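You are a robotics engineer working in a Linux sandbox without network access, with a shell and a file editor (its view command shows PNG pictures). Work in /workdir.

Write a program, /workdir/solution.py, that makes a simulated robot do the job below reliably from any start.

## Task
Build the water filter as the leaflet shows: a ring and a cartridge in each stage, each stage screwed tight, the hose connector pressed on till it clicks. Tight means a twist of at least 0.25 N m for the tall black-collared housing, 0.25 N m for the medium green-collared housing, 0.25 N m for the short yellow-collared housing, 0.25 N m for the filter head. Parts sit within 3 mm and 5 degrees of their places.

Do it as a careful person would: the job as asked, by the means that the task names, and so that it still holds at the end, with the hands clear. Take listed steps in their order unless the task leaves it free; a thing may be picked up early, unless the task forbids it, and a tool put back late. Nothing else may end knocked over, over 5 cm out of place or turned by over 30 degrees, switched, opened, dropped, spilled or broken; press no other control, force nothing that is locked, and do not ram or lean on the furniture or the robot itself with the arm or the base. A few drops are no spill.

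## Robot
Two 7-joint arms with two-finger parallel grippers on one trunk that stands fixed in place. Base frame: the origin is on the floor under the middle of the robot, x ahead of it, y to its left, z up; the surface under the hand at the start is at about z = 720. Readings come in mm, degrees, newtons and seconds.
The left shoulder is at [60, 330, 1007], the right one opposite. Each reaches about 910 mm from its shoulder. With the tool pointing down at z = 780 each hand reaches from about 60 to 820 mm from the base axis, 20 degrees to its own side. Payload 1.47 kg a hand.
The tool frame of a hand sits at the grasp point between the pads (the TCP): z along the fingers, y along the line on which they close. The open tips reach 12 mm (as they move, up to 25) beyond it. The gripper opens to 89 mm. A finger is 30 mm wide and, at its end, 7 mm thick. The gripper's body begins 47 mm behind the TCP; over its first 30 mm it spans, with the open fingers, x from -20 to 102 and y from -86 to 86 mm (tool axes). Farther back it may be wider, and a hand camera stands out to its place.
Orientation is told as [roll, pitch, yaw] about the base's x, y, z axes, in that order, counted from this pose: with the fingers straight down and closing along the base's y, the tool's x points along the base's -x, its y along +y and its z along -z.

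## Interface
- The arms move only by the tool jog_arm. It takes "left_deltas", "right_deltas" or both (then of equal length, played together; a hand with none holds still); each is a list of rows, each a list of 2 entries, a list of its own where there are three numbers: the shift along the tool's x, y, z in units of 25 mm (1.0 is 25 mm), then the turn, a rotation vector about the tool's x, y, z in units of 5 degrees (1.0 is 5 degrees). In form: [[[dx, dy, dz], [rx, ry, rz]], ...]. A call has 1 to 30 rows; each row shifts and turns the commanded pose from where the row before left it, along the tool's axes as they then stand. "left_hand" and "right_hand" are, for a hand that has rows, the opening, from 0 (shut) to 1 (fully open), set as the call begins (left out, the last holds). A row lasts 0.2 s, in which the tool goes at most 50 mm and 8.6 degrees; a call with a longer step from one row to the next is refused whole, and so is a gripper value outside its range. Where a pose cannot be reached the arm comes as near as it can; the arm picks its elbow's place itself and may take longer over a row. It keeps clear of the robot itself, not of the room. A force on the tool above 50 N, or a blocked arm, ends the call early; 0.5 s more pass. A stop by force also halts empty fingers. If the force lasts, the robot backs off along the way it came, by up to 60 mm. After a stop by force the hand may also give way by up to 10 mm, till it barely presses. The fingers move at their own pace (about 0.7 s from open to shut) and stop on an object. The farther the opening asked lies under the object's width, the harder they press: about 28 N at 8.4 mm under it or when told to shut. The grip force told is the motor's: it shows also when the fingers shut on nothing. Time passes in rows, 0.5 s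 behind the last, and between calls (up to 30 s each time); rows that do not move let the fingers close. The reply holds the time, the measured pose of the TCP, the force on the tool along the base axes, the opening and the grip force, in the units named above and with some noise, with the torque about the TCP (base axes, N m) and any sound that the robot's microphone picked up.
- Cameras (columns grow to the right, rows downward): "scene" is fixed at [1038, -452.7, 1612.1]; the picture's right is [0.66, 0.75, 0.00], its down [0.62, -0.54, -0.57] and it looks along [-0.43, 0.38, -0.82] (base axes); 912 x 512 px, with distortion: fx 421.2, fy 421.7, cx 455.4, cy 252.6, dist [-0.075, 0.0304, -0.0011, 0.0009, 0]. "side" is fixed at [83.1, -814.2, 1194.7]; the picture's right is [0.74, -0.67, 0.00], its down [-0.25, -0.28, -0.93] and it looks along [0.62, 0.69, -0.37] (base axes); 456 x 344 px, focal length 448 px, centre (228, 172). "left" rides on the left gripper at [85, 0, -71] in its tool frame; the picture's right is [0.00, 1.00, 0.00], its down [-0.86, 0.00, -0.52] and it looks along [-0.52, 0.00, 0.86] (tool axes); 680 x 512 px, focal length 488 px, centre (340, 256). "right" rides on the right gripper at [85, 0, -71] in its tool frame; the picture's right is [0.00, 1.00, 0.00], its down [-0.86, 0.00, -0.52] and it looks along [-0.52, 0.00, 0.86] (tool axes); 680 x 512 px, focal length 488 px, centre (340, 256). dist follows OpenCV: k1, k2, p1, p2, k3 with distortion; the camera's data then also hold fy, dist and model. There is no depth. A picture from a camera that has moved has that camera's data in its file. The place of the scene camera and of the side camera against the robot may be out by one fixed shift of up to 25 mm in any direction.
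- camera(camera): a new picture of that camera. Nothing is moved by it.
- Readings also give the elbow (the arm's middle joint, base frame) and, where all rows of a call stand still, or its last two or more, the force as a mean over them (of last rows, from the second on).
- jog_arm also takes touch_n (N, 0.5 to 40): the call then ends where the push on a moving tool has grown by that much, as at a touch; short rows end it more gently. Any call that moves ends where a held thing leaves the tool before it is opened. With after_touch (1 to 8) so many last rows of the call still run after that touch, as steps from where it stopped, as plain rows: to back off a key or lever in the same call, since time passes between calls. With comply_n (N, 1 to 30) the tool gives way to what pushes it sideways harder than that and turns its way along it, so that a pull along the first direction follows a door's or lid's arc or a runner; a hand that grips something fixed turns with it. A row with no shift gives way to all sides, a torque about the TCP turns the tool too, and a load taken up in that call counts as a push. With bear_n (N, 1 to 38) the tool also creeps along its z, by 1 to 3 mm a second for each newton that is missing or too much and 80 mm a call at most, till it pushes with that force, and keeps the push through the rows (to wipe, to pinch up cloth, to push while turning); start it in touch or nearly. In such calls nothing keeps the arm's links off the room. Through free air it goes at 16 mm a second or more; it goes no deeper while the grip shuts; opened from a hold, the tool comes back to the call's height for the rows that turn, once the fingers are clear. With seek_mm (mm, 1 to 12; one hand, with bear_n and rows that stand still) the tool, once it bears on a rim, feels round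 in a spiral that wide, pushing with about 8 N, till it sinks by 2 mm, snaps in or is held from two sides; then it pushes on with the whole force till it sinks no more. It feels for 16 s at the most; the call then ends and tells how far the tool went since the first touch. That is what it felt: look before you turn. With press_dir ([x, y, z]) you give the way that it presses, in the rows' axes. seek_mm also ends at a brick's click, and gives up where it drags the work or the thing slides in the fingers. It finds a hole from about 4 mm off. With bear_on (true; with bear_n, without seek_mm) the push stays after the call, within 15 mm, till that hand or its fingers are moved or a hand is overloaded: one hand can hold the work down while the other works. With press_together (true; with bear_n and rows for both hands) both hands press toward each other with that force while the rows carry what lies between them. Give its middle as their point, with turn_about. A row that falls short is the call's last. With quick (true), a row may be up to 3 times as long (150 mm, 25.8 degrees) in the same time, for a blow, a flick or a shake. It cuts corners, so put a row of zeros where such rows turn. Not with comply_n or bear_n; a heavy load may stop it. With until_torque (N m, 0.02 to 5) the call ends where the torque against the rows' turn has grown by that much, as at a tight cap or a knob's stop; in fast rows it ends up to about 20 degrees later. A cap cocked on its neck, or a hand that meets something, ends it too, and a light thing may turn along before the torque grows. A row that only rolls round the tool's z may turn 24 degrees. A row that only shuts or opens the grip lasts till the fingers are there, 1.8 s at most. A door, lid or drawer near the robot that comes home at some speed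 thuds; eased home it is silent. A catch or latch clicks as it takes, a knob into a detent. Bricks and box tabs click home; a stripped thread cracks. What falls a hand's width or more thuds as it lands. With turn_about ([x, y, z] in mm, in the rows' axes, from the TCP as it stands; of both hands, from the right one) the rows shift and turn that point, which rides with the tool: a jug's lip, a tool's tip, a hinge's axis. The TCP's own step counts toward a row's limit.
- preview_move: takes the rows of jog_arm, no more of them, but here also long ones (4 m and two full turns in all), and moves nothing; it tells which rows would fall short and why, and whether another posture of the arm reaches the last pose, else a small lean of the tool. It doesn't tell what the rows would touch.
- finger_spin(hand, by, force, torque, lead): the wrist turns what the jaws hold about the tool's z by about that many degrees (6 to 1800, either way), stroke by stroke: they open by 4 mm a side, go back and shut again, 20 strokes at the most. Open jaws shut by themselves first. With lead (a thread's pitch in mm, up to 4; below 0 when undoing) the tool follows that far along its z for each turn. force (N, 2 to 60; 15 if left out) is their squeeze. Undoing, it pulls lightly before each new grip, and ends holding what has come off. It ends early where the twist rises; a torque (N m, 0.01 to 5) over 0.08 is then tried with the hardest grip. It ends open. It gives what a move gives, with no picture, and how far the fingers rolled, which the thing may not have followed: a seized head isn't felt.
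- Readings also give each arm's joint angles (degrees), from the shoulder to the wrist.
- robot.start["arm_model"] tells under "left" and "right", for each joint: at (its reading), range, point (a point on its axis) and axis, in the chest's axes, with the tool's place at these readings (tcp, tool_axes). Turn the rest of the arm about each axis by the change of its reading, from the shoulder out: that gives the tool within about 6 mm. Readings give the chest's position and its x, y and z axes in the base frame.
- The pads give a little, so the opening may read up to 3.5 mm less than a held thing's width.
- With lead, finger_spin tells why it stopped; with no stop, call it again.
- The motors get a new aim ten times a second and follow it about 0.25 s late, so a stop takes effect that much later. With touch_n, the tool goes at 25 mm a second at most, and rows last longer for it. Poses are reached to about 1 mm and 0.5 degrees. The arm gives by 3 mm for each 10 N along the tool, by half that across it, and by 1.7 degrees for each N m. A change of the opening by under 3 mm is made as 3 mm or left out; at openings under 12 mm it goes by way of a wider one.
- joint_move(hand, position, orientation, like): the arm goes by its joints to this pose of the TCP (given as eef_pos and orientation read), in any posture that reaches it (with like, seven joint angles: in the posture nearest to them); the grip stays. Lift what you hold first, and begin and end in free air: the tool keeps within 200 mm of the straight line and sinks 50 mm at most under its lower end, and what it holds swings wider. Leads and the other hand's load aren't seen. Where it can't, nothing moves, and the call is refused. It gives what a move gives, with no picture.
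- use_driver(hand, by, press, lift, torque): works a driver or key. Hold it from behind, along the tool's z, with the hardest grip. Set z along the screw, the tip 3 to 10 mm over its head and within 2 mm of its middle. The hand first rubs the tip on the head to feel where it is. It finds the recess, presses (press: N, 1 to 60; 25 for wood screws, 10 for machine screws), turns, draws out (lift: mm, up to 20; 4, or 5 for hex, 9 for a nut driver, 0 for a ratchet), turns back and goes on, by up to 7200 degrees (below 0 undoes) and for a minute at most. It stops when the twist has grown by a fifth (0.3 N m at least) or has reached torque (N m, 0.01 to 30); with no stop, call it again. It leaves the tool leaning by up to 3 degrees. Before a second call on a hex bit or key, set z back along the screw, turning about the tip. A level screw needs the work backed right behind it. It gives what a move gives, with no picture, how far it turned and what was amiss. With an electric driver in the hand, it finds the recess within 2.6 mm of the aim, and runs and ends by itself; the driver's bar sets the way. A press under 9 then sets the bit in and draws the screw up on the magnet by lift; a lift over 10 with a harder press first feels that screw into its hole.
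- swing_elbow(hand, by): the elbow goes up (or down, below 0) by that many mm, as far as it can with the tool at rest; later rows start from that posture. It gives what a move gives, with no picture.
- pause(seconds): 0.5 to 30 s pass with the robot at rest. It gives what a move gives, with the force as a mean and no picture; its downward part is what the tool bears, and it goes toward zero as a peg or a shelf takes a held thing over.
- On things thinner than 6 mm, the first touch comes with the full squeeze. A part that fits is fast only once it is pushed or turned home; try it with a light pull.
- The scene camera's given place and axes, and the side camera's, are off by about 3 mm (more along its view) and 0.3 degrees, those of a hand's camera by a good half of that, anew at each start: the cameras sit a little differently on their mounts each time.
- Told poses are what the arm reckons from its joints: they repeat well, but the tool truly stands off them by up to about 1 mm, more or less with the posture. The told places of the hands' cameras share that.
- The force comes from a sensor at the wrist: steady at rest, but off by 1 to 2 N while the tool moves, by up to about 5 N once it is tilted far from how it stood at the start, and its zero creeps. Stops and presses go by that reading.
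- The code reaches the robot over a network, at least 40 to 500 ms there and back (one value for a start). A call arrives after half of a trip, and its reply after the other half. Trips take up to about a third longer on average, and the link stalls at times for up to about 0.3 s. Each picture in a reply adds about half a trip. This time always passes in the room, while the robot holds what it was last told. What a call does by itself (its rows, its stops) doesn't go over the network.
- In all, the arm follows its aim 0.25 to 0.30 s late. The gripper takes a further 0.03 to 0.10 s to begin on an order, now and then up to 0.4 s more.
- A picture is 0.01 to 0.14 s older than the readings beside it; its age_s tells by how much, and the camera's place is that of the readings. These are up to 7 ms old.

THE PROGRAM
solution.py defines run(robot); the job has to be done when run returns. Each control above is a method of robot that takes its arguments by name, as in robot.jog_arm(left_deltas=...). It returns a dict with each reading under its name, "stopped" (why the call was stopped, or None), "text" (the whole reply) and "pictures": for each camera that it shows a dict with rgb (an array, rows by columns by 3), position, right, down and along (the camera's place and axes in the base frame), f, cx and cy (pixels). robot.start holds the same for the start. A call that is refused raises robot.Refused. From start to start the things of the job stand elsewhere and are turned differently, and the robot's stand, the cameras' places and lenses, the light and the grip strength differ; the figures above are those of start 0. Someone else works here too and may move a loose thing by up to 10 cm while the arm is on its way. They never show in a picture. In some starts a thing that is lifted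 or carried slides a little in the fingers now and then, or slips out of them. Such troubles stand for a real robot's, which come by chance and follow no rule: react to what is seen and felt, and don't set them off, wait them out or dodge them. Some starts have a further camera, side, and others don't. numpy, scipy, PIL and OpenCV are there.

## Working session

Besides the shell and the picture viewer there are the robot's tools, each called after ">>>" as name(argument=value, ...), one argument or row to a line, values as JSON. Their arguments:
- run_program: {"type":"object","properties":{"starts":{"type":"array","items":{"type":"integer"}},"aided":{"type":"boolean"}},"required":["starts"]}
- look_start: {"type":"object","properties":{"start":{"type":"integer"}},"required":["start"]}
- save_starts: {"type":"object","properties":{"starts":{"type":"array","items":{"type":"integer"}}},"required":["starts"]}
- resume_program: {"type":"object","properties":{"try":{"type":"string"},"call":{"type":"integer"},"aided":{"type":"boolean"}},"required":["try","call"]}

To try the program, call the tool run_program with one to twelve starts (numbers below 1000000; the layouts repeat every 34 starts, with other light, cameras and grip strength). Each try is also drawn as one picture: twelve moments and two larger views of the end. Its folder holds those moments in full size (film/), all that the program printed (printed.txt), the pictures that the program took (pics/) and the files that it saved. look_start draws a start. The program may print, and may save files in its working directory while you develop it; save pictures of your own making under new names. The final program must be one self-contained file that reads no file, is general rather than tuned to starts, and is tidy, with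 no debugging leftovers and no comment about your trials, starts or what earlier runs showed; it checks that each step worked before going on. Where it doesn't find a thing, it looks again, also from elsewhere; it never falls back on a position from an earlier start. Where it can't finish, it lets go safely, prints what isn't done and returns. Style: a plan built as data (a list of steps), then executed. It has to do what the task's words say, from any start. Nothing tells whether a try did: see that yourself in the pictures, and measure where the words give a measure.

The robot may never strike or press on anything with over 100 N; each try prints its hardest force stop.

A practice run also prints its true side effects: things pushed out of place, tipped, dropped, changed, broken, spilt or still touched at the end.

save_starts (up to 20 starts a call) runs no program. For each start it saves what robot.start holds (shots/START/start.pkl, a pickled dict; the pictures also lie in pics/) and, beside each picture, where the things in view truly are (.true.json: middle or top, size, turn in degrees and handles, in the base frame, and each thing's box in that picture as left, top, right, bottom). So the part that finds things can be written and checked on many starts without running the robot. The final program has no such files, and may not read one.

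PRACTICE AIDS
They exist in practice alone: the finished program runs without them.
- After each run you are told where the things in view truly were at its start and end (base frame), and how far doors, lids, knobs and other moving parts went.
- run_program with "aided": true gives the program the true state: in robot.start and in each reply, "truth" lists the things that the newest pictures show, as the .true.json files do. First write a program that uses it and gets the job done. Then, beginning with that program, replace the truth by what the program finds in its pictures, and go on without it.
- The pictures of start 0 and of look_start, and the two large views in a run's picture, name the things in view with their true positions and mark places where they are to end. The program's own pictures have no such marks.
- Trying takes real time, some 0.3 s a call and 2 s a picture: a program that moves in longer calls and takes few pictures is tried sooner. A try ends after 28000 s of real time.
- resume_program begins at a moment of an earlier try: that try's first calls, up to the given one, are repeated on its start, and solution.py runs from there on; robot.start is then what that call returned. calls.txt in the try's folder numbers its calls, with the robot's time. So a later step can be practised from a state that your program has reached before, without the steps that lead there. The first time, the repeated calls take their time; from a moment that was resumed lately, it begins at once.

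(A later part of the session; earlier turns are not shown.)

```bash
cd /workdir && wc -l dev/*.py && cat dev/a_base.py dev/b_parts.py
```

```text
    76 dev/a_base.py
   207 dev/b_parts.py
   348 dev/c_vision.py
   246 dev/d_arm.py
    12 dev/dbg.py
    18 dev/e1.py
    41 dev/e2.py
    45 dev/e3.py
    44 dev/e4.py
    23 dev/e5.py
    36 dev/e6.py
    35 dev/e7.py
   341 dev/e_room.py
   356 dev/f_hands.py
   350 dev/g_plan.py
    42 dev/lib0.py
    17 dev/x1.py
    47 dev/z_dbg.py
    25 dev/z_search.py
    19 dev/z_stress.py
  2328 total
"""Builds the water filter of the leaflet with two arms and their hand cameras.

Lengths are in mm, angles in degrees, forces in N and torques in N m.
"""
from contextlib import contextmanager
from dataclasses import dataclass, field, replace
from functools import cached_property, lru_cache
from itertools import product

import cv2
import numpy as np
from scipy.ndimage import maximum_filter
from scipy.optimize import linear_sum_assignment
from scipy.spatial.transform import Rotation

# ---------------------------------------------------------------- geometry

UP = np.array([0.0, 0.0, 1.0])
FINGERS_DOWN = np.diag([-1.0, 1.0, -1.0])
TABLE = 720.0


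class Trouble(Exception):
    """A step did not work out."""


def unit(v):
    v = np.asarray(v, float)
    return v / np.maximum(np.linalg.norm(v, axis=-1, keepdims=True), 1e-9)


def length(v):
    return float(np.linalg.norm(v))


def turn(axis, degrees):
    return Rotation.from_rotvec(unit(axis) * degrees, degrees=True).as_matrix()


def rotvec(matrix):
    return Rotation.from_matrix(matrix).as_rotvec(degrees=True)


def angle(a, b):
    return float(np.degrees(np.arccos(np.clip(unit(a) @ unit(b), -1, 1))))


def across(axis):
    """Two unit vectors at right angles to the axis and to each other."""
    u = unit(np.cross([0.0, 1.0, 0.0] if abs(axis[2]) > 0.7 else UP, axis))
    return u, np.cross(axis, u)


def swing(a, b):
    """The shortest rotation that takes direction a to direction b."""
    axis = np.cross(a, b)
    return turn(axis if length(axis) > 1e-6 else across(a)[0], angle(a, b))


def heading(degrees):
    return np.array([np.cos(np.radians(degrees)), np.sin(np.radians(degrees)), 0.0])


def bearing(v):
    return float(np.degrees(np.arctan2(v[1], v[0])))


def at_height(point, z):
    return np.array([point[0], point[1], z], float)


def downward(yaw):
    """Tool axes with the fingers straight down; the camera looks toward heading(yaw)."""
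    return turn(UP, yaw) @ FINGERS_DOWN


# ------------------------------------------------------------------- parts


@dataclass(frozen=True, eq=False)
class Shape:
    """A solid of revolution.

    tubes: (bottom, top, bore radius, radius, colour) of each section.
    edges: (radius, height) of each circular edge.
    hold: the height of the finger tips and their opening when it is held from above.
    """

    name: str
    tubes: tuple
    edges: tuple = ()
    hold: tuple = ()

    @cached_property
    def sizes(self):
        return np.array([tube[:4] for tube in self.tubes], float)

    @property
    def height(self):
        return self.sizes[:, 1].max()

    @property
    def radius(self):
        return self.sizes[:, 3].max()

    @property
    def colour(self):
        """The colour that tells it from its surroundings."""
        return next((tube[4] for tube in self.tubes if tube[4] != "white"), "white")

    @cached_property
    def rims(self):
        """Points on the circular edges."""
        return np.vstack([circle(r, z, int(9 * np.sqrt(r))) for r, z in self.edges])

    @cached_property
    def skin(self):
        """Points on the faces, with the normal and the colour at each."""
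        points, normals, colours = [], [], []
        for bottom, top, bore, radius, colour in self.tubes:
            heights = np.arange(bottom + 3, top - 2, 8) if self.height > 5 else [self.height / 2]
            spots = [(radius, z, 0) for z in heights]
            if radius - bore > 3.5:
                spots += [((bore + radius) / 2, bottom, -1), ((bore + radius) / 2, top, 1)]
            for r, z, facing in spots:
                points.append(circle(r, z, 14))
                normals.append(circle(1 - abs(facing), facing, 14))
                colours += [colour] * 14
        return np.vstack(points), np.vstack(normals), np.array(colours)

    @cached_property
    def hull(self):
        """Points all over its outside."""
        return np.vstack([circle(radius, z, 24) for bottom, top, _, radius in self.sizes
                          for z in np.linspace(bottom, top, 2 + int((top - bottom) / 12))])

    def outline(self, eye):
        """Points on the edges and the silhouette as seen from the eye, with their directions."""
        points, directions = [self.rims], [unit(np.cross(UP, self.rims))]
        distance = np.hypot(*eye[:2])
        for bottom, top, _, radius, _ in self.tubes:
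            heights = np.arange(bottom + 2, top - 1, 3)
            for side in (-1, 1) if distance > radius else ():
                toward = bearing(eye) + side * np.degrees(np.arccos(radius / distance))
                points.append(radius * heading(toward) + np.outer(heights, UP))
                directions.append(np.outer(np.ones_like(heights), UP))
        return np.vstack(points), np.vstack(directions)

    def hides(self, points, eye):
        """Which of the points this solid hides from the eye."""
        solid = self.sizes + [0.6, -0.6, 0.6, -0.6]
        rays = eye - points + 1e-6
        ends = (solid[:, :2] - points[:, 2, None, None]) / rays[:, 2, None, None]
        enter, leave = np.clip(ends.min(2), 0, 1), np.clip(ends.max(2), 0, 1)
        a, b, c = ((u[:, :2] * v[:, :2]).sum(1)[:, None]
                   for u, v in ((rays, rays), (rays, points), (points, points)))
        squares = [(a * t + 2 * b) * t + c for t in (np.clip(-b / a, enter, leave), enter, leave)]
        return ((leave > enter) & (squares[0] < solid[:, 3] ** 2)
                & (np.maximum(*squares[1:]) > solid[:, 2] ** 2)).any(1)

    def topped(self, other, height):
        """This solid with another one set on its axis."""
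        tubes = tuple((low + height, high + height, *rest) for low, high, *rest in other.tubes)
        edges = tuple((r, z + height) for r, z in other.edges)
        return replace(self, tubes=self.tubes + tubes, edges=self.edges + edges)


@dataclass(frozen=True, eq=False)
class Part:
    """A shape at a place: the middle of its bottom and the direction to its top."""

    shape: Shape
    base: np.ndarray
    axis: np.ndarray = field(default_factory=UP.copy)
    score: float = 0.0

    @cached_property
    def frame(self):
        return np.column_stack([*across(self.axis), self.axis])

    def at(self, height):
        return self.base + height * self.axis

    @property
    def centre(self):
        return self.at(self.shape.height / 2)

    @property
    def top(self):
        return self.at(self.shape.height)

    @property
    def tilt(self):
        return angle(self.axis, UP)

    @property
    def lying(self):
        return 45 < self.tilt < 135

    @property
    def lowest(self):
        return self.outside(self.shape.hull)[:, 2].min() if self.tilt > 5 else self.base[2]

    def inside(self, points):
        return (points - self.base) @ self.frame

    def outside(self, points):
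        return points @ self.frame.T + self.base

    def gap(self, points):
        """How far the nearest of the points is from this part; below zero inside it."""
        local, sizes = self.inside(points), self.shape.sizes
        out = np.hypot(local[:, :1], local[:, 1:2]) - sizes[:, 3]
        off = np.maximum(sizes[:, 0] - local[:, 2:], local[:, 2:] - sizes[:, 1])
        return np.where((out > 0) & (off > 0), np.hypot(out, off), np.maximum(out, off)).min()

    def moved(self, pos, rot):
        """This part, given in a frame with that pose, in the outer frame."""
        return replace(self, base=pos + rot @ self.base, axis=rot @ self.axis)

    def seen_from(self, pos, rot):
        return self.moved(-rot.T @ pos, rot.T)


def resting(shape, axis, floor):
    """A part over the origin with its lowest point at the floor's height."""
    part = Part(shape, -axis * shape.height / 2, axis)
    return replace(part, base=part.base + UP * (floor - part.lowest))


def circle(radius, height, count):
    angles = np.linspace(0, 2 * np.pi, count, endpoint=False)
    return np.column_stack([radius * np.cos(angles), radius * np.sin(angles), np.full(count, height)])


def neck(top):
    """The tubes and edges of a threaded neck with its socket."""
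    return (((top - 13, top - 8, 4.8, 21.2, "white"), (top - 8, top, 16.6, 21.2, "white")),
            ((17.4, top + 0.1), (20.2, top + 0.1), (21.2, top - 2), (16.6, top - 1.1),
             (16.6, top - 8), (4.8, top - 8), (21.2, top - 13), (27.5, top - 13)))


def housing(name, height, colour):
    tubes, edges = neck(height)
    return Shape(name, ((0, 14, 21.3, 27, colour), (14, height - 16.6, 24, 26.8, "clear"),
                        (height - 16.6, height - 13, 4.8, 27.5, "white"), *tubes),
                 ((21.3, 0), (27, 0), (26.7, 14), (27.5, height - 16.6), *edges),
                 (height - 11.8, 42.4))


def cartridge(name, height, colour):
    return Shape(name, ((0, 4, 4.8, 16, "white"), (4, height - 4, 4.8, 15.7, colour),
                        (height - 4, height, 4.8, 16, "white")),
                 tuple((r, z) for r, inset in ((4.8, 0), (15.9, 0.9), (15.9, 4))
                       for z in (inset, height - inset)),
                 (height - 10.5, 32.0))


FOOT = Shape("foot", ((13, 14, 36, 64, "plate"), (14, 18, 0, 34, "white"),
                      (24, 52, 0, 27.5, "white"), *neck(65)[0]),
             ((34, 14), (34, 18), (27.5, 24), *neck(65)[1]), (54.5, 42.4))
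TALL = housing("tall housing", 67, "black")
MEDIUM = housing("medium housing", 59, "green")
SHORT = housing("short housing", 51, "yellow")
CARBON = cartridge("carbon cartridge", 48, "black")
ZEOLITE = cartridge("zeolite cartridge", 40, "moss")
FELT = cartridge("felt cartridge", 32, "ochre")
MESH = cartridge("mesh cartridge", 20, "steel")
RING = Shape("ring", ((0, 4, 22, 27.3, "red"),),
             ((22, 1.2), (27.3, 1.2), (22, 3), (27.3, 3)), (0.0, 10.8))
HEAD = Shape("head", ((0, 14, 21.3, 27, "blue"), (14, 24, 0, 26.6, "blue"), (28, 46, 4.3, 8, "blue")),
             ((21.3, 0), (27, 0), (26.6, 24), (8, 29), (8, 44.4), (4.3, 46)), (14.8, 53.2))
CONNECTOR = Shape("connector", ((0, 20, 8, 13.7, "orange"), (20, 33, 0, 12.5, "grey"),
                                (33, 46, 4.5, 7, "grey")),
                  ((8, 0), (13.8, 0), (13.5, 20.2), (12.5, 32), (7, 34), (7, 46), (4.5, 46)),
                  (35.0, 14.0))
# Depths below the top of a neck: its shoulder, its socket's floor, a collar put on, and screwed home.
SHOULDER, SOCKET, THREAD_START, THREAD_END = 13.0, 8.0, 3.5, 9.5
PITCH = 2.0
HOUSINGS, CARTRIDGES = (TALL, MEDIUM, SHORT), (CARBON, ZEOLITE, FELT, MESH)
KIT = (FOOT, *HOUSINGS, HEAD, CONNECTOR, *CARTRIDGES, *[RING] * 4)
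```

```bash
cd /workdir && cat dev/d_arm.py
```

```text
# -------------------------------------------------------------------- arms

FULL_OPENING = 89.0
WRIST_TO_TCP, NEAR_REACH, FAR_REACH = 247.0, 305.0, 715.0
STILL = [[0.0, 0.0, 0.0], [0.0, 0.0, 0.0]]
GIVE = np.array([0.18, 0.18, 0.42])


def tip_reach(opening):
    """How far the finger tips stand beyond the TCP at this opening."""
    return float(np.sqrt(55.0 ** 2 - ((opening - 18.0) / 2) ** 2) - 30.0)


class Link:
    """The robot, with its latest readings and what it has heard."""

    def __init__(self, robot):
        self.robot = robot
        self.readings = robot.start
        self.heard = ""

    def call(self, control, **arguments):
        try:
            self.readings = getattr(self.robot, control)(**arguments)
        except self.robot.Refused as refusal:
            raise Trouble(f"{control} was refused: {refusal}") from refusal
        self.heard += str(self.readings.get("heard") or "")
        return self.readings


class Chain:
    """Kinematics of one arm, for choosing poses that it can reach."""

    def __init__(self, start, side):
        model = start["arm_model"][side]
        origin, axes = np.array(start["chest position"]), np.array(start["chest axes"])
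        self.zero = np.array(model["at"], float)
        self.low, self.high = np.array(model["range"], float).T
        self.points = np.array(model["point"]) @ axes + origin
        self.axes = unit(np.array(model["axis"]) @ axes)
        self.tcp = np.array(model["tcp"]) @ axes + origin
        self.tool = (np.array(model["tool_axes"]) @ axes).T
        self.shoulder = self.points[0]

    def forward(self, joints):
        """The tool's place and axes, and their change per radian of each joint."""
        steps = Rotation.from_rotvec(self.axes * (joints - self.zero)[:, None], degrees=True)
        rot, shift, points, axes = np.eye(3), np.zeros(3), [], []
        for step, point, axis in zip(steps.as_matrix(), self.points, self.axes):
            points.append(rot @ point + shift)
            axes.append(rot @ axis)
            rot = rot @ step
            shift = points[-1] - rot @ point
        tcp = rot @ self.tcp + shift
        return tcp, rot @ self.tool, np.hstack([np.cross(axes, tcp - points) / 300, axes]).T

    def follow(self, joints, pos, rot):
        """Joint angles near the given ones for a pose, the last one unwrapped; or None."""
        joints = np.array(joints, float)
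        low, high = self.low[:6] + [5, 5, 5, 30, 5, 5], self.high[:6] - 5
        for _ in range(40):
            tcp, tool, jacobian = self.forward(joints)
            error = np.r_[(pos - tcp) / 300, np.radians(rotvec(rot @ tool.T))]
            if length(error) < 0.003:
                return joints
            step = np.degrees(jacobian.T @ np.linalg.solve(
                jacobian @ jacobian.T + 1e-3 * np.eye(6), error))
            joints += step * min(1.0, 20 / np.abs(step).max())
            joints[:6] = np.clip(joints[:6], low, high)
        return None

    def posture(self, pos, rot):
        """Joint angles for a pose with the elbow up and room at the wrist; or None."""
        wrist = pos - WRIST_TO_TCP * rot[:, 2] - self.shoulder
        if not NEAR_REACH + 20 < length(wrist) < FAR_REACH + 45:
            return None
        joints = np.array([bearing(wrist) * np.sign(self.axes[0, 2]), 20, 0, 100, 0, 60, 0], float)
        tool = self.forward(joints)[1]
        joints = self.follow(joints, pos, swing(tool[:, 2], rot[:, 2]) @ tool)
        if joints is None:
            return None
        joints[6] += self.roll_sign * rotvec(self.forward(joints)[1].T @ rot)[2]
        joints[6] = (joints[6] + 180) % 360 - 180
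        return joints if abs(joints[6]) < self.high[6] - 8 else None

    @property
    def roll_sign(self):
        return np.sign(self.axes[6] @ self.tool[:, 2])


class Arm:
    """One arm: its readings and its moves."""

    def __init__(self, link, side):
        self.link, self.side = link, side
        self.sign = 1 if side == "left" else -1
        self.chain = Chain(link.robot.start, side)
        self.camera_error = np.zeros(6)
        self.rest = np.array([370.0, 400.0 * self.sign, 1020.0])
        self.aim = self.pos, self.rot

    def read(self, name):
        return np.array(self.link.readings[f"{self.side}_{name}"], float)

    @property
    def pos(self):
        return self.read("eef_pos")

    @property
    def rot(self):
        told = Rotation.from_euler("xyz", self.read("orientation"), degrees=True)
        return told.as_matrix() @ FINGERS_DOWN

    @property
    def opening(self):
        return float(self.read("width"))

    @property
    def force(self):
        return self.read("contact_force")

    @property
    def twist(self):
        """The torque against a clockwise turn, seen from above."""
        return float(self.read("ft_torque")[2])

    def outward(self, point):
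        """The bearing of a point from the shoulder."""
        return bearing(point - self.chain.shoulder)

    def facing(self, point, offset=-60.0):
        """Fingers-down axes at a point, with the camera turned by offset from straight outward."""
        return downward(self.outward(point) + offset)

    def within_reach(self, pos, rot):
        """The place, moved toward the shoulder or away from it till it is reached with these axes."""
        wrist = pos - WRIST_TO_TCP * rot[:, 2] - self.chain.shoulder
        limits = np.sqrt(np.maximum(np.square([NEAR_REACH, FAR_REACH]) - wrist[2] ** 2, 0))
        out = length(wrist[:2])
        return pos + (np.clip(out, *limits) - out) * heading(bearing(wrist))

    def jog(self, rows, opening=None, **options):
        if opening is not None:
            options[f"{self.side}_hand"] = float(np.clip(opening / FULL_OPENING, 0, 1))
        reply = self.link.call("jog_arm", **{f"{self.side}_deltas": rows}, **options)
        if reply["stopped"] or "out of reach" in reply["text"]:
            self.aim = self.pos, self.rot
            return reply
        pos, rot = self.aim
        for shift, twist in np.array(rows):
            pos, rot = pos + 25 * rot @ shift, rot @ turn(twist, 5 * length(twist))
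        self.aim = pos, rot
        return reply

    def grip(self, opening):
        self.jog([STILL] * 3, opening)

    def line(self, pos, rot, step, spin):
        """Poses along a straight line, rolling the way round that the wrist has room for."""
        pos0, rot0 = self.aim
        lean = rotvec(swing(rot0[:, 2], rot[:, 2]))
        roll = rotvec((turn(lean, length(lean)) @ rot0).T @ rot)[2]

        def poses(count):
            return [(pos0 + (pos - pos0) * t, turn(lean, length(lean) * t) @ rot0 @ turn(UP, roll * t))
                    for t in np.linspace(0, 1, count + 1)[1:]]

        if abs(roll) + length(lean) > 10:
            joints = self.read("joint angles")
            for pose in poses(6):
                reached = self.chain.follow(joints, *pose)
                joints = joints if reached is None else reached
            if abs(joints[6]) > 178:
                roll -= 360 * np.sign(joints[6]) * self.chain.roll_sign
        turning = np.hypot(roll, length(lean))
        return poses(int(np.ceil(max(length(pos - pos0) / step, turning / spin, 1))))

    def can_follow(self, poses):
        """Whether the joints have room for a path from the present posture."""
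        joints = self.read("joint angles")
        for pose in poses:
            joints = self.chain.follow(joints, *pose)
            if joints is None or abs(joints[6]) > 166:
                return False
        return True

    def follow(self, poses, opening=None, touch=None):
        """Takes the commanded pose through the poses. Returns whether a touch ended that."""
        rows = [[(r0.T @ (p1 - p0) / 25).tolist(), (rotvec(r0.T @ r1) / 5).tolist()]
                for (p0, r0), (p1, r1) in zip([self.aim] + poses, poses)] + [STILL] * 2
        options = {"touch_n": touch} if touch else {}
        for first in range(0, len(rows), 30):
            stopped = self.jog(rows[first:first + 30], opening, **options)["stopped"]
            if stopped and touch:
                self.jog([STILL] * 3)
                return True
            if stopped:
                raise Trouble(f"the {self.side} arm was stopped: {stopped}")
        return False

    def shift(self, pos, rot=None, step=35.0, spin=8.0, **options):
        return self.follow(self.line(pos, self.aim[1] if rot is None else rot, step, spin), **options)

    def reach(self, pos, rot, within=3.0):
        """Corrects what is left of a move, to within so many mm and degrees."""
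        for tries_left in (2, 1, 0):
            miss = max(length(self.pos - pos), length(rotvec(self.rot.T @ rot)))
            if miss > within and tries_left:
                self.aim = self.pos, self.rot
                self.shift(pos, rot)
        if miss > max(within, 3.0):
            raise Trouble(f"the {self.side} arm fell short of {np.round(pos)}")

    def move(self, pos, rot, within=3.0, **options):
        """Goes straight through free air to a pose."""
        self.shift(pos, rot, **options)
        self.reach(pos, rot, within)

    def bear(self, force):
        """Pushes into what the tool touches, or gives way to it, till the force on it reads so."""
        for _ in range(6):
            if length(self.force - force) > 2.0:
                self.shift(self.aim[0] + np.clip((self.force - force) * GIVE, -8, 8), step=3.0)

    def wrist_room(self, way):
        """How far the hand can roll clockwise (way 1) or back (way -1)."""
        return 168 - way * self.chain.roll_sign * self.read("joint angles")[6]

    def roll(self, degrees, step, pitch=0.0, press=0.0, **options):
        """Rolls the hand clockwise along a thread, while it is commanded deeper by press."""
        count = int(np.ceil(abs(degrees) / step))
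        rows = [[[0.0, 0.0, pitch * degrees / 360 / count / 25], [0.0, 0.0, degrees / count / 5]]] * count
        into, out = ([[0.0, 0.0, way * press / 25], [0.0, 0.0, 0.0]] for way in (1, -1))
        return self.jog([into] + rows + [out] if press else rows + [STILL] * 2, **options)["stopped"]

    def repose(self, pos, rot):
        """Goes to a pose by the joints, ending with the elbow up."""
        joints = self.chain.posture(pos, rot)
        if joints is None:
            raise Trouble(f"the {self.side} arm cannot reach {np.round(pos)}")
        told = Rotation.from_matrix(rot @ FINGERS_DOWN).as_euler("xyz", degrees=True)
        self.link.call("joint_move", hand=self.side, position=pos.tolist(),
                       orientation=told.tolist(), like=joints.tolist())
        self.aim = pos, rot
```

```bash
cd /workdir && cat dev/f_hands.py
```

```text
# ------------------------------------------------- looking, taking, leaving

PARTS_AREA, WHOLE_TABLE = ((470, 900), (-440, 500)), ((260, 950), (-560, 600))
SURVEY_HEIGHT = 1070.0
CONFIRMED, ALIGNED = 0.4, 0.42


def around(point, reach):
    return tuple((middle - reach, middle + reach) for middle in point[:2])


def centred(held):
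    """A part in the tool frame, as the closing fingers square it up between them."""
    return replace(held, base=held.base * [1, 0, 1], axis=unit(held.axis * [1, 0, 1]))


class Worker:
    """Finds the parts, takes them up and sets them down, with one arm at a time."""

    def __init__(self, robot):
        self.link = Link(robot)
        self.arms = Arm(self.link, "left"), Arm(self.link, "right")
        self.room = self.grasp = self.held = None
        self.surveys = 0

    # ---- moving about

    def park(self):
        """Takes the arm to its side, and brings its elbow back up if that has wandered."""
        arm = self.arm
        pose = arm.rest, arm.facing(arm.rest)
        try:
            self.travel(*pose, 8.0)
        except Trouble:
            arm.shift(at_height(arm.pos, max(arm.pos[2], SURVEY_HEIGHT)), arm.rot)
            arm.repose(*pose)
        log("  park", arm.read("joint angles") - arm.chain.posture(*pose))  # DBG
        if np.abs(arm.read("joint angles") - arm.chain.posture(*pose)).max() > 20:
            arm.repose(*pose)

    def use(self, arm):
        """Goes on with this arm, after taking the other one out of its way."""
        if arm is not self.arm:
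            self.park()
            self.arm = arm

    def raised(self, pos, rot, floor):
        """The lowest place over pos where the hand and its load are clear of things and of the floor."""
        cloud = np.vstack(hand_points(round(self.arm.opening)))[::2]
        if self.held:
            cloud = np.vstack([cloud, self.held.outside(self.held.shape.hull)])
        cloud = cloud @ rot.T + pos
        rise = max(floor + 10 - cloud[:, 2].min(), 0)
        while self.room.gap(cloud + rise * UP) < 12 or self.room.margin(cloud + rise * UP) < 0:
            rise += 6
        return pos + rise * UP

    def travel(self, pos, rot, within=3.0, opening=None):
        """Goes to a pose, rising over whatever stands on the way and no higher."""
        arm = self.arm
        poses = [arm.aim] + [(arm.within_reach(*pose), pose[1]) for pose in arm.line(pos, rot, 30.0, 8.0)]
        heights, rows = np.array([place[2] for place, _ in poses]), np.arange(len(poses))
        for row in rows[1:-1] if self.room else ():
            clear = self.raised(*poses[row], self.room.skyline)[2]
            if clear > poses[row][0][2]:
                heights = np.maximum(heights, clear - 20 * np.maximum(abs(rows - row) - 2, 0))

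        def climb(place, axes, height):
            steps = int(np.ceil((height - place[2]) / 25))
            return [(at_height(place, z), axes) for z in np.linspace(place[2], height, max(steps, 0) + 1)]

        over = [(at_height(place, height), axes) for (place, axes), height in zip(poses, heights)]
        path = climb(*poses[0], heights[0])[1:] + over[1:] + climb(pos, rot, heights[-1])[:0:-1]
        arm.follow([(arm.within_reach(*pose), pose[1]) for pose in path] + [(pos, rot)], opening)
        arm.reach(pos, rot, within)

    # ---- looking

    def picture(self):
        arm = self.arm
        reply = self.link.robot.camera(camera=arm.side)
        note(reply, arm)  # DBG
        return Picture(reply["pictures"][arm.side], arm.pos, arm.rot, arm.opening, arm.camera_error)

    def view(self, pos, rot, opening=None):
        """A picture from a pose, or from as near to it as is free and in reach."""
        for _ in range(2):
            pos = self.raised(self.arm.within_reach(pos, rot), rot, self.room.skyline)
        self.travel(pos, rot, 8.0, opening)
        return self.picture()

    def views(self, pos, rot, opening=None):
        """Two pictures of what the fingers would reach in a pose: from aside, then from behind."""
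        aside = min((pos + rot @ [0, y, -95] for y in (55, -55)),
                    key=lambda place: length(place - self.arm.chain.shoulder))
        return [self.view(aside, rot, opening), self.view(pos - 70 * rot[:, 2], rot)]

    def survey(self, pictures=()):
        """Looks over the table for all parts that are not built in; each time from other places."""
        rows = ((500.0, 340.0), (590.0, 400.0))[self.surveys % 2] if self.surveys else (540.0,)
        pictures, shapes, room = list(pictures), list(KIT), self.room
        for arm in sorted(self.arms, key=lambda arm: arm is not self.arm):
            self.use(arm)
            for x, y in product(rows, (0.0, 150.0, 300.0)):
                pos = np.array([x, 30 + arm.sign * (70 + y), SURVEY_HEIGHT])
                self.travel(pos, arm.facing(pos, 20 * arm.sign), 8.0, FULL_OPENING)
                pictures.append(self.picture())
        self.surveys += 1
        if room:
            checked = [fit(part, pictures, FREE, 3.0) for part in room.loose]
            room.loose = [part for part in checked if doubted(part, room.mirages).score > CONFIRMED]
            known = room.stack + room.loose
            for part in known:
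                if part.shape in shapes:
                    shapes.remove(part.shape)
            parts = identify(shapes, pictures, WHOLE_TABLE, known, room.mirages)
            room.loose += parts
        else:
            parts = identify(shapes, pictures, PARTS_AREA)
            if len(parts) <= len(shapes) / 2:
                raise Trouble("the parts are not to be seen")
            self.room = Room(parts)
        log("survey", len(parts), "of", len(shapes), *[brief(p) for p in parts if room or p.score < 0.5 or p.tilt > 10 or off(p) > 5])  # DBG

    def find(self, shape):
        """The nearest loose part of a shape."""
        if not self.room or all(part.shape is not shape for part in self.room.loose):
            self.survey()
        parts = [part for part in self.room.loose if part.shape is shape]
        if not parts:
            raise Trouble(f"the {shape.name} is not to be seen")
        return min(parts, key=lambda part: length(part.centre[:2]))

    def recognise(self, part, pictures, known_as=None):
        """A part as all the pictures show it near its supposed place, or None."""
        others = [other for other in self.room.others(known_as or part)
                  if length(other.centre - part.centre) < 130]
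        seen = align(part, pictures, FREE, 6.0, others)
        if seen.score < 0.72:
            seen = likeliest([seen] + [align(guess, pictures, FREE, 10.0, others) for guess in leanings(part)])
        scores = [align(seen, [picture], LEVEL, 0.8, others).score for picture in pictures]
        log("  seen", brief(seen), "%.2f %.2f" % tuple(scores), "moved %.1f" % length(seen.centre - part.centre))  # DBG
        if part.shape is RING and colour_match(seen, pictures, others=others)[0] < 0.5:
            return None
        return seen if seen.score > ALIGNED + 0.08 and min(scores) > ALIGNED else None

    def search(self, part):
        """Looks round the place where a part was supposed to be, then over the whole table."""
        room, pictures = self.room, []
        for y in (-50, 50):
            pos = at_height(part.centre, TABLE + 240) + turn(UP, self.arm.outward(part.centre)) @ [-65, y, 0]
            pictures.append(self.view(pos, self.arm.facing(pos, -35), FULL_OPENING))
        found = identify([part.shape], pictures, WHOLE_TABLE, room.others(part), room.mirages)
        log("  search", *[brief(p) for p in found])  # DBG
        if found and found[0].score > CONFIRMED:
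            room.update(part, found[0])
            if length((found[0].centre - part.centre)[:2]) < 100:
                room.widen(found[0])
        else:
            room.update(part, None)
            self.survey(pictures)

    # ---- taking

    @property
    def holding(self):
        return self.held is not None and abs(self.arm.opening - self.grasp.width) < 5

    def plan_grasp(self, part):
        """Goes on with an arm that can take the part and returns its grasp; else with the nearer one."""
        arms = sorted(self.arms, key=lambda arm: length(part.centre - arm.chain.shoulder))
        for arm in arms:
            if grasp := choose_grasp(self.room, arm, part):
                self.use(arm)
                return grasp
        self.use(arms[0])
        return None

    @contextmanager
    def trying(self, grasp):
        """If what follows goes wrong, poses like that of this grasp are avoided from then on."""
        try:
            yield
        except Trouble:
            self.room.misses.append(grasp)
            raise

    def locate(self, shape):
        """Finds a part and looks at it from near by. Returns it and the way to take it, or None for that."""
        supposed = self.find(shape)
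        if grasp := self.plan_grasp(supposed):
            with self.trying(grasp):
                part = self.recognise(supposed, self.views(grasp.pos, grasp.rot, grasp.opening))
            if part:
                self.room.update(supposed, part)
                self.room.widen(part)
                return part, choose_grasp(self.room, self.arm, part)
            self.room.mirages.append(supposed)
        self.search(supposed)
        return supposed, None

    def approach(self, part, grasp):
        """Brings the open fingers just short of a part. Returns whether it is still there."""
        arm, along = self.arm, grasp.rot[:, 2]
        log("  grasp", self.arm.side, "top" if grasp.from_above else "side", "cost %.1f lean %.0f w %.0f" % (grasp.cost, angle(grasp.rot[:, 2], -UP), grasp.width), "lays" * grasp.lays)  # DBG
        self.travel(self.raised(grasp.pos - 60 * along, grasp.rot, TABLE), grasp.rot, opening=grasp.opening)
        if arm.shift(grasp.pos - 28 * along, step=5.0, touch=6.0):
            raise Trouble(f"the hand met something over the {part.shape.name}")
        arm.reach(grasp.pos - 28 * along, grasp.rot, 0.5)
        last = align(part, [self.picture()], LEVEL, 3.0, self.room.others(part))
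        log("  last", brief(last), "moved %.1f" % length(last.centre - part.centre))  # DBG
        if last.score > ALIGNED and length(last.centre - part.centre) < 2.5:
            return True
        arm.shift(grasp.pos - 70 * along)
        return False

    def straddle(self, part, grasp):
        """Takes the open fingers down round a part, narrowing them if one lands on a rim beside it.

        For a ring the tips are set on what it lies on, or it would be squeezed out under them.
        """
        arm, along = self.arm, grasp.rot[:, 2]
        if not arm.shift(grasp.pos - 5 * along, step=3.0, touch=4.0):
            arm.shift(grasp.pos, step=1.0, touch=3.0)
        if 2.0 < (grasp.pos - arm.pos) @ along < 8.0 and part.shape is not RING:
            log("  narrowing, short %.1f" % ((grasp.pos - arm.pos) @ along))  # DBG
            arm.shift(arm.aim[0] - 2 * along, opening=grasp.width + 4)
            arm.shift(grasp.pos, grasp.rot, step=1.0, touch=3.0)
        if (grasp.pos - arm.pos) @ along > 2.5:
            log("  short %.1f" % ((grasp.pos - arm.pos) @ along))  # DBG
            raise Trouble(f"the fingers met something on their way to the {part.shape.name}")
        if part.shape is RING:
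            arm.shift(arm.aim[0] + 3 * along, step=1.0)

    def pinch(self, part, grasp):
        """Closes the fingers on a part."""
        arm = self.arm
        arm.grip(grasp.width - 10)
        log("  grip w %.1f of %.1f short %.1f" % (arm.opening, grasp.width, (grasp.pos - arm.pos) @ grasp.rot[:, 2]), arm.force)  # DBG
        if not -4.5 < arm.opening - grasp.width < 3.0:
            arm.grip(grasp.opening)
            raise Trouble(f"the fingers did not close on the {part.shape.name}")
        held = part.seen_from(arm.pos, arm.rot)
        if part.shape is RING and held.axis[2] > 0:
            held = replace(held, base=held.top, axis=-held.axis)
        elif part.shape is not RING and abs(held.axis[1]) < 0.5:
            held = centred(held)
        self.grasp, self.held = grasp, held
        self.room.update(part, None)

    def seize(self, part, grasp):
        """Closes the fingers on a part where it stands. Returns whether it was still there."""
        with self.trying(grasp):
            if not self.approach(part, grasp):
                return False
            self.straddle(part, grasp)
            self.pinch(part, grasp)
        return True

    def take(self, shape):
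        """Picks a part up."""
        for _ in range(4):
            part, grasp = self.locate(shape)
            if grasp and self.seize(part, grasp):
                self.arm.shift(self.arm.aim[0] + 28 * UP, step=7.0)
                self.check_hold(self.picture())
                return
        raise Trouble(f"the fingers can't be brought to the {shape.name}")

    def check_hold(self, picture):
        """Notes how the part sits in the fingers, where it may have slid or swung."""
        shape = self.held.shape
        if not self.holding:
            raise Trouble(f"the {shape.name} has slipped out of the fingers")
        expected = self.held.moved(picture.pos, picture.rot)
        seen = align(expected, [picture], FREE, 3.0)
        if seen.score < 0.62:
            pads = UP * (tip_reach(self.grasp.width) - 2 if shape is RING else 16)
            guesses = [self.held.moved(pads - turn([0, 1, 0], lean) @ pads, turn([0, 1, 0], lean))
                       for lean in (0, -12, 12, -25, 25)]
            if shape is RING:
                squared = swing(self.held.axis, -UP)
                guesses.append(self.held.moved(pads - squared @ pads, squared))
            fits = [align(guess.moved(picture.pos - slide * UP, picture.rot), [picture], FREE, 5.0)
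                    for guess, slide in product(guesses, (0, 6))]
            seen = likeliest([seen] + fits)
        log("  hold", brief(seen), "exp", brief(expected), "d", picture.rot.T @ (seen.centre - expected.centre), "ang %.1f" % angle(seen.axis, expected.axis))  # DBG
        if seen.score < ALIGNED:
            raise Trouble(f"the {shape.name} is not to be seen in the fingers")
        self.held = seen.seen_from(picture.pos, picture.rot)

    def fetch(self, shape):
        """Takes a part from above, after standing it up in front if it can't be taken so where it is."""
        for _ in range(10):
            if not self.holding:
                self.take(shape)
            elif self.grasp.from_above:
                return
            else:
                self.set_down()
        raise Trouble(f"the {shape.name} could not be stood up")

    # ---- leaving

    def pose_for(self, goal, rot):
        """The tool's pose, with axes near rot, that puts the held part at the goal."""
        axis = rot @ self.held.axis
        if goal.shape is not RING or angle(axis, goal.axis) > 6:
            rot = swing(axis, goal.axis) @ rot
        return goal.base - rot @ self.held.base, rot

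    def height_over(self, goal):
        """How far the held part is above the goal."""
        if not self.holding:
            raise Trouble(f"the {goal.shape.name} has slipped out of the fingers")
        return self.held.moved(self.arm.pos, self.arm.rot).centre[2] - goal.centre[2]

    def lower(self, goal, rot, beyond, slow=12.0):
        """Lowers the held part, slowly at the end, till it touches or is beyond the goal."""
        arm = self.arm
        pos, rot = self.pose_for(goal, rot)
        if not arm.shift(pos + slow * UP, rot, step=4.0, touch=4.0):
            arm.reach(pos + slow * UP, rot, 0.3)
            arm.shift(pos - beyond * UP, rot, step=1.5, touch=5.0)
        log("  lower", arm.pos - pos, "F", arm.force)  # DBG

    def let_go(self):
        """Opens the fingers and draws them back. The part counts as loose. Returns it."""
        arm = self.arm
        part, self.held = self.held.moved(arm.pos, arm.rot), None
        self.room.update(None, part)
        arm.grip(self.grasp.opening)
        arm.shift(arm.aim[0] - 45 * arm.rot[:, 2], step=12.0)
        return part

    def set_down(self):
        """Sets the held part down on the table in front: as was planned, else as it hangs."""
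        arm, room = self.arm, self.room
        part = self.held.moved(arm.pos, arm.rot)
        grasp = replace(self.grasp, pos=arm.pos, rot=arm.rot)
        options = (landings(room, arm, part, grasp, grasp.landing_axis(part))
                   or landings(room, arm, part, grasp, part.axis))
        if not options:
            raise Trouble(f"there is no place to set the {part.shape.name} down")
        goal, pos, rot = next((option for option in options[:30] if
                               arm.can_follow(arm.line(option[1] + 70 * UP, option[2], 40.0, 12.0))), options[0])
        log("  set down at", goal.centre, goal.axis, "lean %.0f" % angle(rot[:, 2], -UP))  # DBG
        with self.trying(replace(grasp, pos=pos, rot=rot)):
            self.travel(pos + 26 * UP, rot)
            self.check_hold(self.picture())
            self.lower(goal, rot, 14.0)
            if self.height_over(goal) > 6:
                raise Trouble(f"something is in the way of the {part.shape.name}")
        self.let_go()
```

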